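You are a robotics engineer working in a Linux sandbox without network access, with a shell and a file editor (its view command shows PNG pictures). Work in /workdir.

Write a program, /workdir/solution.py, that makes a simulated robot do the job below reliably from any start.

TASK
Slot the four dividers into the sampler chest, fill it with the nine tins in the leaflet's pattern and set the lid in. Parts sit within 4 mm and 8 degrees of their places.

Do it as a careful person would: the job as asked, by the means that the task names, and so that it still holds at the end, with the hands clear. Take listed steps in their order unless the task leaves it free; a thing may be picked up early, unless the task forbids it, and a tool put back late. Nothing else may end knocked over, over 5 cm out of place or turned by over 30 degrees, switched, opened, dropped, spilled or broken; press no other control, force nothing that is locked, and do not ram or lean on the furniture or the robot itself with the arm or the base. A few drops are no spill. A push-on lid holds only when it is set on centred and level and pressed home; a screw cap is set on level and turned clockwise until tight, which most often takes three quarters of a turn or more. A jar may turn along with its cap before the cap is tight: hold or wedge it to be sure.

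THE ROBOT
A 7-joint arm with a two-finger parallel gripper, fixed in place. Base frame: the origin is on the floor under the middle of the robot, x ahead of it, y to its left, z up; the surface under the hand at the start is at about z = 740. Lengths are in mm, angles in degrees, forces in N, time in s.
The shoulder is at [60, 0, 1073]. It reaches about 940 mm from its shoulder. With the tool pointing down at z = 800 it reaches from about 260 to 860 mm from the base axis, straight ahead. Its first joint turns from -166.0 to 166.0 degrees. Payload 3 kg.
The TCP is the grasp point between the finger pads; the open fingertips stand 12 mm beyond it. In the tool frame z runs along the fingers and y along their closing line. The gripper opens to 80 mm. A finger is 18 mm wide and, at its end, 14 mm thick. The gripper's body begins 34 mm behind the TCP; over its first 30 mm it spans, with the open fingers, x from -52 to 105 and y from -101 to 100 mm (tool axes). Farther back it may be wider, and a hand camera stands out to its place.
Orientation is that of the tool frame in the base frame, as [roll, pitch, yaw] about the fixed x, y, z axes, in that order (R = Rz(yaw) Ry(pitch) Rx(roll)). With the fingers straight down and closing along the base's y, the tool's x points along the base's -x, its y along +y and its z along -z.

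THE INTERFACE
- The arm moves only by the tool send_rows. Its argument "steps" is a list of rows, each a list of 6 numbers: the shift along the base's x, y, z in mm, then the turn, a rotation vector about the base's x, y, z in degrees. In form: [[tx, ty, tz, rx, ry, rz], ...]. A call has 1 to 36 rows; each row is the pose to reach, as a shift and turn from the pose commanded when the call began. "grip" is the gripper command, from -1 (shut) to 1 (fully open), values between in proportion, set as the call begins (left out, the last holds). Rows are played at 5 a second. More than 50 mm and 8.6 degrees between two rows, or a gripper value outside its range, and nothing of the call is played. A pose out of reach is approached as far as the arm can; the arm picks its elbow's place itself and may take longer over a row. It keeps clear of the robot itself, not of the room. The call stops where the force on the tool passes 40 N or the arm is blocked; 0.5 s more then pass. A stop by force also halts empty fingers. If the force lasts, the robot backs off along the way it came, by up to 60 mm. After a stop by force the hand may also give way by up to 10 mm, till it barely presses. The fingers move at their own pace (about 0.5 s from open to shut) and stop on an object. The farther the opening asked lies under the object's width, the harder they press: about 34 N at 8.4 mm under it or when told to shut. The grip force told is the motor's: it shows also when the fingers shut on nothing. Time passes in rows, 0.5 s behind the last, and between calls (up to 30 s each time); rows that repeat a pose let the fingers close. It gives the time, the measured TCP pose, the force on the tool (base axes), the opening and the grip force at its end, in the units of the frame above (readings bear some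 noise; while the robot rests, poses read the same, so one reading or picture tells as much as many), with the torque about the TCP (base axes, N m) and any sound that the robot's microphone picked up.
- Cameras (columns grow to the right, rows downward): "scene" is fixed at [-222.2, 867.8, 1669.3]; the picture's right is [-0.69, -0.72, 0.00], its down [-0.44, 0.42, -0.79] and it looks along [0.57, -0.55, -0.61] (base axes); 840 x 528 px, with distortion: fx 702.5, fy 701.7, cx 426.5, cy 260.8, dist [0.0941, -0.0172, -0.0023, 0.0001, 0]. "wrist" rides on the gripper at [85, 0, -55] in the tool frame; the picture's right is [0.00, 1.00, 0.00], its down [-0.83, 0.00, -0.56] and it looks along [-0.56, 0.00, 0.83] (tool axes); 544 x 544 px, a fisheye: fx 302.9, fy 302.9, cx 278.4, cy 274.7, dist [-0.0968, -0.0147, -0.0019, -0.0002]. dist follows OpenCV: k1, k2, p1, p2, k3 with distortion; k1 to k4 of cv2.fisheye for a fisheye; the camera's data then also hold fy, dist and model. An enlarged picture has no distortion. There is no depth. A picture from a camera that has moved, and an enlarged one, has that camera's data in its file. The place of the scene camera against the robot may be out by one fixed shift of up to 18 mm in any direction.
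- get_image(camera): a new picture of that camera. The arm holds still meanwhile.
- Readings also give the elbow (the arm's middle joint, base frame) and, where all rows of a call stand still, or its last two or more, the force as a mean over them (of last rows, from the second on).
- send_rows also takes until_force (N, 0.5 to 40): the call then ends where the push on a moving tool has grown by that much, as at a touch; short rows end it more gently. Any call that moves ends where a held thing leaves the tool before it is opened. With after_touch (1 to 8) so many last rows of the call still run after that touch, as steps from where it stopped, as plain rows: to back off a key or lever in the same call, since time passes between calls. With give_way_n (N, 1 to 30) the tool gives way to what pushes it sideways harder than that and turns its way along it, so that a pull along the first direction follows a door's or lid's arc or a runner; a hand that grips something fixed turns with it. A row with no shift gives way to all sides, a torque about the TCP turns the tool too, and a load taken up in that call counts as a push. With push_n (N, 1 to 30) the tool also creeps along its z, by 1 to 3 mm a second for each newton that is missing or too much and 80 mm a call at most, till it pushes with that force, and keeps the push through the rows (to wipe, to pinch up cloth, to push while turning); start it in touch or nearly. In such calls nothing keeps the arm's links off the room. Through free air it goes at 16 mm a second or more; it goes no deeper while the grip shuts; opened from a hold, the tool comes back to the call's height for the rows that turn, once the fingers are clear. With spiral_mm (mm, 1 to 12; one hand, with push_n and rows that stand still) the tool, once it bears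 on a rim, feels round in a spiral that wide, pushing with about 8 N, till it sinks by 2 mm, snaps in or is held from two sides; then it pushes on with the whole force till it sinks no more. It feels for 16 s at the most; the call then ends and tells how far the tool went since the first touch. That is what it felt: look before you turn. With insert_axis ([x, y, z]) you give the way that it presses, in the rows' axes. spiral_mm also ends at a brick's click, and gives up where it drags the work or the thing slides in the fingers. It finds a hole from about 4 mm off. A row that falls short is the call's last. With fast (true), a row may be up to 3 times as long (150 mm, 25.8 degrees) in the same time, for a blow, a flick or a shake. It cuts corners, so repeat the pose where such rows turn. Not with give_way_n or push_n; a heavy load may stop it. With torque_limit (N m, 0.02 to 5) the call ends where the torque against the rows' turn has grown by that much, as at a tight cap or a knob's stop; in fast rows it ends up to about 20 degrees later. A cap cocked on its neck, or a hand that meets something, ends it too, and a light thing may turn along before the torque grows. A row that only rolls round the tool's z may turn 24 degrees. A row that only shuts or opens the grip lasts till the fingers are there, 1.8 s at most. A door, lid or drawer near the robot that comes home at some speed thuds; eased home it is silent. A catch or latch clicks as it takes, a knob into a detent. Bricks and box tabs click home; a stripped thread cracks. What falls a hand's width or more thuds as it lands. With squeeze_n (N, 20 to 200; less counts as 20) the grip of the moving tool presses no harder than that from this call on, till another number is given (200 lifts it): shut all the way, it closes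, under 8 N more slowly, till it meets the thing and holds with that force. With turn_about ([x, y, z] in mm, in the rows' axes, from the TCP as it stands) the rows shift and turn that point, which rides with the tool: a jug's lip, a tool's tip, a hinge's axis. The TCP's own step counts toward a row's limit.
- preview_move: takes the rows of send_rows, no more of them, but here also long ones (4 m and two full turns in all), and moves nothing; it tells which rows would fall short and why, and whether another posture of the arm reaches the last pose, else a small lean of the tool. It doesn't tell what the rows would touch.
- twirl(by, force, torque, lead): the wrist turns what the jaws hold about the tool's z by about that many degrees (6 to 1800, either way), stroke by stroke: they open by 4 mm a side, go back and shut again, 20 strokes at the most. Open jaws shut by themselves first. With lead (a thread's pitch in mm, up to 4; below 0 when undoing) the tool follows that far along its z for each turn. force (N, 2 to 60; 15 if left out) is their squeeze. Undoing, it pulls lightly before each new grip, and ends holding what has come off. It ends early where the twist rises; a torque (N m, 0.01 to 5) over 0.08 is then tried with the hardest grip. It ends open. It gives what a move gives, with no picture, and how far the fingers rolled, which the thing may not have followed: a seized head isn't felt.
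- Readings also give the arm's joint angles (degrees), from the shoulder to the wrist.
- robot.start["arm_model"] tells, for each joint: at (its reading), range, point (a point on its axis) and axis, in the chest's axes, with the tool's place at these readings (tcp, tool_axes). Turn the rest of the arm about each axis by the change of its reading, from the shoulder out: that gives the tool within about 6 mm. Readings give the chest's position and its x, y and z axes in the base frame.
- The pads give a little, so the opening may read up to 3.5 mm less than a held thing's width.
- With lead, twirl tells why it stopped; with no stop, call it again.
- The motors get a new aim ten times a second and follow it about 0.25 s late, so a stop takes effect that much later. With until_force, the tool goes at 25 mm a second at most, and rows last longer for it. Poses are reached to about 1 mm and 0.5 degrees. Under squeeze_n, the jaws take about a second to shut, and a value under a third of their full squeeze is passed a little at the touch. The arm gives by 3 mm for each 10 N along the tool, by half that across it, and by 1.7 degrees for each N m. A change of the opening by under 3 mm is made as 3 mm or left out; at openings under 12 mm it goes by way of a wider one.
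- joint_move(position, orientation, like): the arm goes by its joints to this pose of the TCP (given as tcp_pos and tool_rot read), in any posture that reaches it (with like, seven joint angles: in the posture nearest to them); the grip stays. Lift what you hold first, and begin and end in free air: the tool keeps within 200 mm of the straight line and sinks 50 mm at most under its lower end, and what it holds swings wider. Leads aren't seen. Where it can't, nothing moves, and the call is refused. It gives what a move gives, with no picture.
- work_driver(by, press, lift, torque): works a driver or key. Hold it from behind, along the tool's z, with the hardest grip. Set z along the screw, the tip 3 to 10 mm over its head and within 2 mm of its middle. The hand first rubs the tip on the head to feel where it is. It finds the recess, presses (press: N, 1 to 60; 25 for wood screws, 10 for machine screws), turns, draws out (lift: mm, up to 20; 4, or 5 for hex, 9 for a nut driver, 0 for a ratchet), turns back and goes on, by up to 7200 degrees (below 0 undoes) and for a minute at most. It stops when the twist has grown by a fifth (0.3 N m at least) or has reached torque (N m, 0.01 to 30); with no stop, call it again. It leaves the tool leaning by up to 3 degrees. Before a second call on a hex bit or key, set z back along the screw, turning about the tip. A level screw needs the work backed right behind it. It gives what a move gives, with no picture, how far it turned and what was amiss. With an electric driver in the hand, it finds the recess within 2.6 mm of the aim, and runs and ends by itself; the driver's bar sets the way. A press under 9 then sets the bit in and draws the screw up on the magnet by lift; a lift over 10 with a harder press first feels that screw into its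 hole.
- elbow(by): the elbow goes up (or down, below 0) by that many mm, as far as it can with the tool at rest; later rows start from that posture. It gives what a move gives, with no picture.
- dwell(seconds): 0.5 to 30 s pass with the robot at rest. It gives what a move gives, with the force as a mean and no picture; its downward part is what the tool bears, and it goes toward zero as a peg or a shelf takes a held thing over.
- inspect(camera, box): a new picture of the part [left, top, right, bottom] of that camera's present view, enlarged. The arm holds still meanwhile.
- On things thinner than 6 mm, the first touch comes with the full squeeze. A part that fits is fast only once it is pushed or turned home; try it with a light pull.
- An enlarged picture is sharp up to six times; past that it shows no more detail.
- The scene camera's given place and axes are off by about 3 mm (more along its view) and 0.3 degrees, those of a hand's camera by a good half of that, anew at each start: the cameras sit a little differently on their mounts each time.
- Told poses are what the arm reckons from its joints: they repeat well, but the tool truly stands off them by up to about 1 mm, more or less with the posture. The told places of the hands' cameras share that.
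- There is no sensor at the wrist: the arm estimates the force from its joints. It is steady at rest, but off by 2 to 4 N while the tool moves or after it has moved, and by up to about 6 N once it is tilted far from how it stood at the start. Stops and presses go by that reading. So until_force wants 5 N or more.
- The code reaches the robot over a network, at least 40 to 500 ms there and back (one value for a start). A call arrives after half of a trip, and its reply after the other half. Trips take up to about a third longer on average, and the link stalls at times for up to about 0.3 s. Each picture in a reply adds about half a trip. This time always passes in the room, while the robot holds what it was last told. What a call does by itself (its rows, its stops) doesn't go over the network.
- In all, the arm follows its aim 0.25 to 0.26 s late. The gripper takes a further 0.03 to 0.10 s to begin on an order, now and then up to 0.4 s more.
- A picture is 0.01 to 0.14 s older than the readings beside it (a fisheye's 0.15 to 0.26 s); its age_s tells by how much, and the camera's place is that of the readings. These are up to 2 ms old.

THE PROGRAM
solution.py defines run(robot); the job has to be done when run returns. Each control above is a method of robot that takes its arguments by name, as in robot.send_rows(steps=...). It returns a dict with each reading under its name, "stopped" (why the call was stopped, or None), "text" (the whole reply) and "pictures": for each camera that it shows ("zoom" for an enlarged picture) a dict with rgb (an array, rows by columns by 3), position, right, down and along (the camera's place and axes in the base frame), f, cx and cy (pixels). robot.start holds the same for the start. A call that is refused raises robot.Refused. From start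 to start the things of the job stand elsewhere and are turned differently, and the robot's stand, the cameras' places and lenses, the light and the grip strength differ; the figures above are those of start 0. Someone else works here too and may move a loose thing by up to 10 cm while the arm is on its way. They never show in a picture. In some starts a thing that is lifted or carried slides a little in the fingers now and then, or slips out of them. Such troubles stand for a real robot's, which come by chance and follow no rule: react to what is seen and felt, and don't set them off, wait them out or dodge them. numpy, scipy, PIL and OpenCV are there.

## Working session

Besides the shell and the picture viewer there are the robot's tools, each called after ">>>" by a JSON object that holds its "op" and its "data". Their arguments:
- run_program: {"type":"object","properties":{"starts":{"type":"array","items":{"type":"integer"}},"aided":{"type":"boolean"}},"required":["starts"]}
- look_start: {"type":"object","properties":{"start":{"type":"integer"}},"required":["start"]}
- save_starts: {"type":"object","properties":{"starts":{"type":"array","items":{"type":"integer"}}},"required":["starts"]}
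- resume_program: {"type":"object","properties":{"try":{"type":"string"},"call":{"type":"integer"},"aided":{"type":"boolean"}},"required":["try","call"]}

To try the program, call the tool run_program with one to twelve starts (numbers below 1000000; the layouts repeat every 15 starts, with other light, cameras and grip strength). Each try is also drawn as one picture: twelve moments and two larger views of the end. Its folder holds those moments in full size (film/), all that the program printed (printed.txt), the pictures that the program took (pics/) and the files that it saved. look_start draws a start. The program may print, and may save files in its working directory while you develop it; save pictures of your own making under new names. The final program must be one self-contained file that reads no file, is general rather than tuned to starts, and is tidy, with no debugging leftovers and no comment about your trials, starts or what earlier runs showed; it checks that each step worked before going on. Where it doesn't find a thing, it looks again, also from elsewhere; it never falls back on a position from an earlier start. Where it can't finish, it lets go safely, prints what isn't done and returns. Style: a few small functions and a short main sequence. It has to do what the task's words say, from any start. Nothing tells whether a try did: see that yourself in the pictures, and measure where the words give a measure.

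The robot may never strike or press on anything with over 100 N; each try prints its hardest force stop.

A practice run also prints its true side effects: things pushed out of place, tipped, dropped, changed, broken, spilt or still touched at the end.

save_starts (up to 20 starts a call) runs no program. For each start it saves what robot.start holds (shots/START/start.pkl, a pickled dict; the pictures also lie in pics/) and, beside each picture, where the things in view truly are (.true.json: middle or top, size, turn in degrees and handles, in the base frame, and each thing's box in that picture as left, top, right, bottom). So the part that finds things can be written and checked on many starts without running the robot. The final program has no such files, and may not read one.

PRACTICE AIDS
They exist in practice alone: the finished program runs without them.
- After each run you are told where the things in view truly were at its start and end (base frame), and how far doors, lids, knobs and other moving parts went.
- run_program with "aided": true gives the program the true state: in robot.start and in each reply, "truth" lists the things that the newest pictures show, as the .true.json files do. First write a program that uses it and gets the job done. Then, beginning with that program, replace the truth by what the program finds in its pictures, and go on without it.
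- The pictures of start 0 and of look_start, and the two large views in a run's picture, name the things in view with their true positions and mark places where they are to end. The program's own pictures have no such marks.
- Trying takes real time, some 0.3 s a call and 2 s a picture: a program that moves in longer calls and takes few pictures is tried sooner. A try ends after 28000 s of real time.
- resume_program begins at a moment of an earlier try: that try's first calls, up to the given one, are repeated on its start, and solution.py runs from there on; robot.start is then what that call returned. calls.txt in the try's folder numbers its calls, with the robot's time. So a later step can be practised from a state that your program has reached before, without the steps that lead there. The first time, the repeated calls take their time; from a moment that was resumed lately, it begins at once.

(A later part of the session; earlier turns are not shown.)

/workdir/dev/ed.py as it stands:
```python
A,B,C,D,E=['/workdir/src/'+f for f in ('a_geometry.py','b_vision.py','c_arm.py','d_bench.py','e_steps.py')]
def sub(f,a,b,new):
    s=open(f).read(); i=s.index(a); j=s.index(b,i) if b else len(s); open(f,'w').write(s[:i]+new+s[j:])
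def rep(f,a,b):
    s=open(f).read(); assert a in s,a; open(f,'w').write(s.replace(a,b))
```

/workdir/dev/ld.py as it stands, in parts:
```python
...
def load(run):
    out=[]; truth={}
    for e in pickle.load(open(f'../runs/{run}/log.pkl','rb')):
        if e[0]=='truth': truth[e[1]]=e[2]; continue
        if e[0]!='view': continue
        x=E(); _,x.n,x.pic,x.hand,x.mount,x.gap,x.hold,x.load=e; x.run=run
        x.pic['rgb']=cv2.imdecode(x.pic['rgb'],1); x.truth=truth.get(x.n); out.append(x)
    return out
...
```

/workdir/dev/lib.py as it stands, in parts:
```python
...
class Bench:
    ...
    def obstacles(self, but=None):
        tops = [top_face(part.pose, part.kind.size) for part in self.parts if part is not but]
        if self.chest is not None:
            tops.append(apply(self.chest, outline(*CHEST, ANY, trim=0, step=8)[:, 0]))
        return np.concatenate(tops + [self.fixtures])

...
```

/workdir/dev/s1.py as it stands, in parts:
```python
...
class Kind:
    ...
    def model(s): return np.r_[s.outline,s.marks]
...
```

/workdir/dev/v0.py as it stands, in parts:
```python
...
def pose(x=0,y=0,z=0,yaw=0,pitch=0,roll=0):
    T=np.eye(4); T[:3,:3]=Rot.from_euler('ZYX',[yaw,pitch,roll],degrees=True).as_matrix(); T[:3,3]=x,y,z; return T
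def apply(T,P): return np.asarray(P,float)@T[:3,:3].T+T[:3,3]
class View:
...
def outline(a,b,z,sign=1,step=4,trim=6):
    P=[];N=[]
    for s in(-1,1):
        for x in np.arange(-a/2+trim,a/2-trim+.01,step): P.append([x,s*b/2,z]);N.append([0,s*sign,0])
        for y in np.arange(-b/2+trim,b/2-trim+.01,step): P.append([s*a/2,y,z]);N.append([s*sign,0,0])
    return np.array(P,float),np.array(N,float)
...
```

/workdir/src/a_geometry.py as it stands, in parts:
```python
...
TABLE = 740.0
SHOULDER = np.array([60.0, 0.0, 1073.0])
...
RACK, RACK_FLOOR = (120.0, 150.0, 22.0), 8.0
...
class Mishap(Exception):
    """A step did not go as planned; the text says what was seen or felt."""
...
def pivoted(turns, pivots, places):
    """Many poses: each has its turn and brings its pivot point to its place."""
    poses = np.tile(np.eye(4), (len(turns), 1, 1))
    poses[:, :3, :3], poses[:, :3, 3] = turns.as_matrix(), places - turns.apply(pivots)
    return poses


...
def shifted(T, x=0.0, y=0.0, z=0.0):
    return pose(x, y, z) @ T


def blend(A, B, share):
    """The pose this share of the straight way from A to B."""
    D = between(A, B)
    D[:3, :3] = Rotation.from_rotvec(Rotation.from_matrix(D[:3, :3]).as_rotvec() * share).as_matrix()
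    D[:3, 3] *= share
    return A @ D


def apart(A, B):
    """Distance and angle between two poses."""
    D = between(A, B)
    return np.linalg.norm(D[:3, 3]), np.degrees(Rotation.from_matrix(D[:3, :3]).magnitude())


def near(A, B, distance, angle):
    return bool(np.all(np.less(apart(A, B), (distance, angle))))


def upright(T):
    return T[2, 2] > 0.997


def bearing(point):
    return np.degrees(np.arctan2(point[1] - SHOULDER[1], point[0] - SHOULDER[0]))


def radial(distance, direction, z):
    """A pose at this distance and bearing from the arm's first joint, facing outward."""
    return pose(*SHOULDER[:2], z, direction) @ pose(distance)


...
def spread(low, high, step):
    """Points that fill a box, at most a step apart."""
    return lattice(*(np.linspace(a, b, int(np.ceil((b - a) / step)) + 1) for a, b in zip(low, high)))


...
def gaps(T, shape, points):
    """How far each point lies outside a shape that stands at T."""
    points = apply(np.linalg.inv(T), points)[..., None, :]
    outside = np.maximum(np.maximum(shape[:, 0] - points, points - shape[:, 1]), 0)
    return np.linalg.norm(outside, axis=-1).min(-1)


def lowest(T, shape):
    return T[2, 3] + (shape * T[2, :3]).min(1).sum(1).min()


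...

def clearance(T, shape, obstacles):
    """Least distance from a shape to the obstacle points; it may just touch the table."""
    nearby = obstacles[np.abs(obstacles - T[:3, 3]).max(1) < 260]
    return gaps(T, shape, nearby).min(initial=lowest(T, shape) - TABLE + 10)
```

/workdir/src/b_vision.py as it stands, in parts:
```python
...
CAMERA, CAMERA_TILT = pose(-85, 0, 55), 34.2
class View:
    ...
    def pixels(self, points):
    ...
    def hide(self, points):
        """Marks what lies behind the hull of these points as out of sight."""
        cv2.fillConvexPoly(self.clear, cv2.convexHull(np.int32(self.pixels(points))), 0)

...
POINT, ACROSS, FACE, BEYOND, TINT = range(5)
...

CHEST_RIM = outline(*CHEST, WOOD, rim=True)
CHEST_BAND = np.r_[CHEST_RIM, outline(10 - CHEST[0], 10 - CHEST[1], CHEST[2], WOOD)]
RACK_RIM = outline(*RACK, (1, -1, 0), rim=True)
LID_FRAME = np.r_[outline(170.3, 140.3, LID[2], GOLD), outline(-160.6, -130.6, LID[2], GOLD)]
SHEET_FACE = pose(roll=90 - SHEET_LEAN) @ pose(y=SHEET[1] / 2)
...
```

View /workdir/start0/pics/000_scene.png

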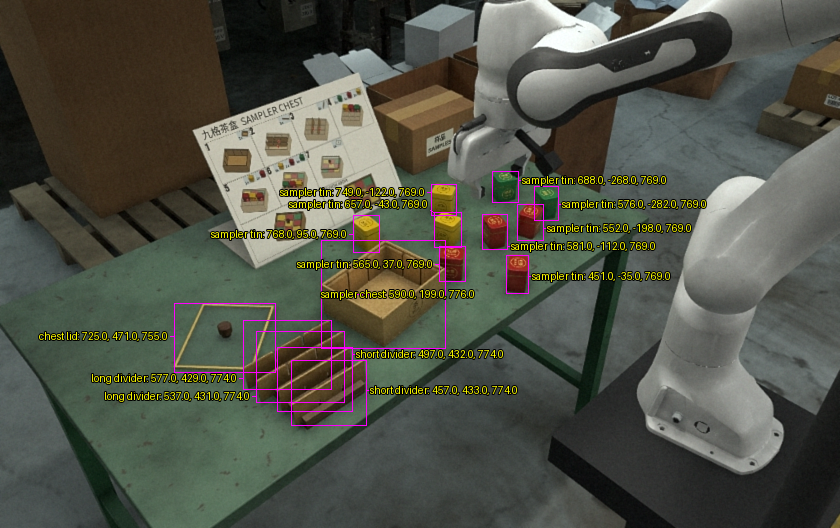

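```bash
cd /workdir; cat > /tmp/e1.py <<'EOF'
from ed import *
sub(A,'def clearance(',None,'''def clearance(T, shape, obstacles):
    """Least distance from a shape to the obstacle points and to the table."""
    nearby = obstacles[np.abs(obstacles - T[:3, 3]).max(1) < 260]
    return gaps(T, shape, nearby).min(initial=lowest(T, shape) - TABLE)
''')
rep(A,'''def upright(T):''','''def heading(T):
    return Rotation.from_matrix(T[:3, :3]).as_euler("ZXY", degrees=True)[0]


def upright(T):''')
rep(B,'''CHEST_RIM = outline''','''def top_of(model):
    return model[model[:, FACE, 2] > 0.9]


CHEST_RIM = outline''')
rep(B,'''RACK_RIM = outline(*RACK, (1, -1, 0), rim=True)
''','')
EOF
PYTHONPATH=dev python3 /tmp/e1.py
cat > src/c_arm.py <<'EOF'
# ---------------------------------------------------------------- the hand's shape and reach

BODY_BOXES = np.array([[(-34, -101, 34), (52, 101, 130)],
                       [(-105, -25, 34), (-34, 25, 100)],
                       [(-70, -70, 130), (70, 70, 300)]])


def finger_boxes(gap):
    y = gap / 2
    one = np.array([[(-9, y, -12), (9, y + 14, 11)], [(-11, y + 3, 11), (11, y + 30, 34)]])
    return np.concatenate([one, np.sort(one * [1, -1, 1], axis=1)])


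def polar(T):
    """Distance, bearing and height of the TCP; twist, lean and roll of the hand."""
    yaw, roll, pitch = Rotation.from_matrix(T[:3, :3]).as_euler("ZXY", degrees=True)
    direction = bearing(T[:3, 3])
    twist = (yaw - direction + 135) % 360 - 135
    return np.array([np.hypot(*(T[:2, 3] - SHOULDER[:2])), direction, T[2, 3], twist, pitch, roll])


def strain(T):
    """How hard a pose of the hand is for the arm: 0 when easy, over 1 when out of reach."""
    x, y, z = (SHOULDER - T[:3, 3]) @ T[:3, :3]
    stretch = np.hypot(np.hypot(x, y) - 88, z - 207)
    twist = (135 - np.degrees(np.arctan2(-y, -x))) % 360 - 135
    return max(0, (stretch - 680) / 32, (360 - stretch) / 80, (abs(twist - 45) - 125) / 27)


def sweep(A, B, bulge):
    """Rows from A to B round the arm's first joint, bulging inward and upward by so much."""
    a, b = polar(A), polar(B)

    def rows(count):
        shares = np.linspace(0, 1, count + 1)[:, None]
        way = a + shares * (b - a) + np.sin(np.pi * shares) * [-bulge[0], 0, bulge[1], 0, 0, 0]
        return [radial(*p[:3]) @ pose(0, 0, 0, *p[3:]) for p in way]

    steps = [np.divide(apart(P, Q), (36, 7.5)).max() for P, Q in itertools.pairwise(rows(12))]
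    return rows(int(max(steps) * 12) + 1)[1:]


# ---------------------------------------------------------------- the arm

class Arm:
    """Moves the hand and takes its pictures; load is the part held, hold the hand's pose on it."""

    def __init__(self, robot):
        self.robot, self.mount, self.load, self.hold = robot, np.eye(4), None, None
        self.note(robot.start)
        self.aim = self.hand
        self.finder = View(robot.start["pictures"]["wrist"], self.hand, self.mount)

    def note(self, reply):
        tool = Rotation.from_euler("xyz", [reply["tool_rot"]], degrees=True)
        self.hand = pivoted(tool, np.zeros(3), reply["tcp_pos"])[0] @ pose(pitch=180)
        self.gap = reply["finger_gap"]

    def play(self, poses, **options):
        """Goes through the poses; tells whether it came to the last one."""
        for first in range(0, len(poses), 36):
            batch, gap = poses[first:first + 36], self.gap
            turns = Rotation.from_matrix([P[:3, :3] @ self.aim[:3, :3].T for P in batch])
            rows = np.c_[[P[:3, 3] - self.aim[:3, 3] for P in batch], turns.as_rotvec(degrees=True)]
            reply = self.robot.send_rows(steps=rows.tolist(), **options)
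            self.note(reply)
            arrived = not reply["stopped"] and near(self.hand, batch[-1], 4, 3)
            steady = arrived and near(self.hand, batch[-1], 1.3, 0.7)
            self.aim = blend(batch[-1], self.hand, 0.2) if steady else self.hand
            if self.load and self.gap < max(0.45 * gap, 1):
                self.unload()
                raise Mishap("it left the fingers")
            if not arrived:
                return False
        return True

    def slide(self, T, step=15.0, **options):
        """Goes straight to T; tells whether it got there."""
        count = int(np.divide(apart(self.aim, T), (step, 5)).max()) + 1
        return self.play([blend(self.aim, T, (k + 1) / count) for k in range(count)], **options)

    def feel(self, T, step=4.0):
        """Goes slowly toward T and stops at a touch; gives how far over T it ends."""
        self.slide(T, step, until_force=10)
        return self.hand[2, 3] - T[2, 3]

    def grip(self, gap):
        self.play([self.aim], grip=min(gap / 40 - 1, 1))

    def shape(self):
        return np.r_[finger_boxes(self.gap), BODY_BOXES]

    def held(self):
        """The pose of the load."""
        return self.hand @ np.linalg.inv(self.hold)

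    def unload(self):
        self.load.pose, self.load = self.held(), None

    def over(self, T, height):
        """T moved up or down until the hand and its load just clear this height."""
        depth = lowest(T, self.shape())
        if self.load:
            depth = min(depth, lowest(T @ np.linalg.inv(self.hold), self.load.kind.shape))
        return shifted(T, z=height - depth)

    def room(self, T, obstacles):
        """Clearance of the hand and its load with the hand at T."""
        room = clearance(T, self.shape(), obstacles)
        if self.load:
            room = min(room, clearance(T @ np.linalg.inv(self.hold), self.load.kind.shape, obstacles))
        return room

    def travel(self, T, obstacles, **options):
        """Goes to T through free air by the least detour that keeps its distance."""
        wanted = min(self.room(self.aim, obstacles), self.room(T, obstacles), 18) - 3
        for bulge in sorted(itertools.product((0, 40, 90, 150, 230), (0, 25, 70, 150)), key=sum):
            way = sweep(self.aim, T, bulge)
            if all(strain(P) < 1.1 and self.room(P, obstacles) >= wanted for P in way[:-1]):
                if self.play(way + [T], **options):
                    return
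                raise Mishap("the arm was stopped on its way")
        raise Mishap("there is no free way for the arm")

    def look(self, points=None):
        """A new picture, enlarged on the points where they fill little of it."""
        self.finder.seat = self.hand @ CAMERA
        uv = self.finder.pixels(points).clip(0, 543) if points is not None else None
        if uv is not None and 8 < np.ptp(uv, axis=0).min() and np.ptp(uv, axis=0).max() < 340:
            box = np.int32([uv.min(0), uv.max(0)]).ravel().tolist()
            picture = self.robot.inspect(camera="wrist", box=box)["pictures"]["zoom"]
        else:
            picture = self.robot.get_image(camera="wrist")["pictures"]["wrist"]
        view = View(picture, self.hand, self.mount)
        for box in finger_boxes(self.gap):
            view.hide(apply(self.hand, spread(*box, 50)))
        return view
EOF
python3 - <<'EOF'
import json,glob,numpy as np
for f in sorted(glob.glob('/workdir/shots/*/pics/*scene*.true.json')+glob.glob('/workdir/shots/*/*scene*.true.json'),key=lambda f:int(f.split('/')[3])):
    t=json.load(open(f)); t=t if isinstance(t,list) else t.get('things',t)
    d=lambda n:[round(np.hypot(x['centre'][0]-60,x['centre'][1])) for x in t if x['name']==n]
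    print(f.split('/')[3],'chest',d('sampler chest'),'lid',d('chest lid'),'div',d('long divider')+d('short divider'),'tins',sorted(d('sampler tin')))
EOF
grep -h "gap" runs/008_start30/trace.txt | awk '{for(i=1;i<=NF;i++) if($i=="gap") print $(i+1)}' | sort -n | uniq -c | head -20 | tr '\n' ';'; cat dev/v0.py | grep -n "def sheet" -A8
```

```text
0 chest [566] lid [815] div [643, 672, 587, 614] tins [393, 506, 530, 533, 588, 599, 683, 700, 714]
1 chest [777] lid [864] div [715, 752, 642, 678] tins [519, 534, 556, 610, 649, 697, 746, 769, 856]
2 chest [705] lid [850] div [659, 690, 601, 630] tins [394, 438, 479, 517, 517, 571, 611, 650, 689]
3 chest [591] lid [778] div [618, 657, 539, 578] tins [452, 498, 537, 553, 623, 685, 729, 747, 811]
4 chest [601] lid [784] div [662, 696, 596, 628] tins [454, 484, 501, 624, 648, 706, 729, 759, 788]
5 chest [605] lid [780] div [545, 582, 472, 508] tins [377, 434, 451, 513, 529, 593, 655, 722, 778]
6 chest [663] lid [844] div [690, 730, 611, 651] tins [467, 480, 538, 548, 551, 568, 629, 751, 871]
7 chest [582] lid [787] div [625, 664, 545, 585] tins [450, 461, 516, 552, 646, 661, 692, 750, 763]
8 chest [706] lid [869] div [695, 730, 625, 660] tins [493, 545, 566, 579, 617, 700, 704, 782, 831]
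9 chest [686] lid [843] div [569, 599, 514, 541] tins [445, 476, 533, 537, 581, 595, 651, 711, 723]
10 chest [667] lid [816] div [666, 706, 587, 626] tins [477, 503, 518, 560, 631, 735, 752, 768, 822]
11 chest [670] lid [823] div [717, 749, 655, 685] tins [467, 481, 525, 554, 682, 691, 751, 790, 794]
12 chest [676] lid [784] div [567, 605, 489, 528] tins [489, 502, 535, 568, 609, 639, 718, 736, 765]
13 chest [440] lid [807] div [658, 685, 610, 633] tins [408, 422, 498, 503, 573, 608, 618, 653, 671]
14 chest [715] lid [810] div [687, 722, 616, 650] tins [465, 476, 550, 559, 562, 594, 697, 752, 756]
     43 0.0;     24 3.1;      8 14.0;     12 21.1;      6 25.0;      2 36.0;     17 40.0;      7 40.1;      3 43.2;     30 50.0;      6 50.9;      2 51.1;      3 57.4;      3 58.0;      6 58.1;     10 61.0;      6 67.7;      9 68.0;      8 79.9;60:def sheet(ims,cols=3,out='/tmp/a.png'):
61-    rows=[ims[i:i+cols] for i in range(0,len(ims),cols)]; w=max(i.shape[1] for i in ims)
62-    out_=[]
63-    for r in rows:
64-        M=np.zeros((max(i.shape[0] for i in r)+2,(w+2)*cols,3),np.uint8)
65-        for k,i in enumerate(r): M[:i.shape[0],k*(w+2):k*(w+2)+i.shape[1]]=i
66-        out_.append(M)
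67-    cv2.imwrite(out,np.vstack(out_)[...,::-1])
```

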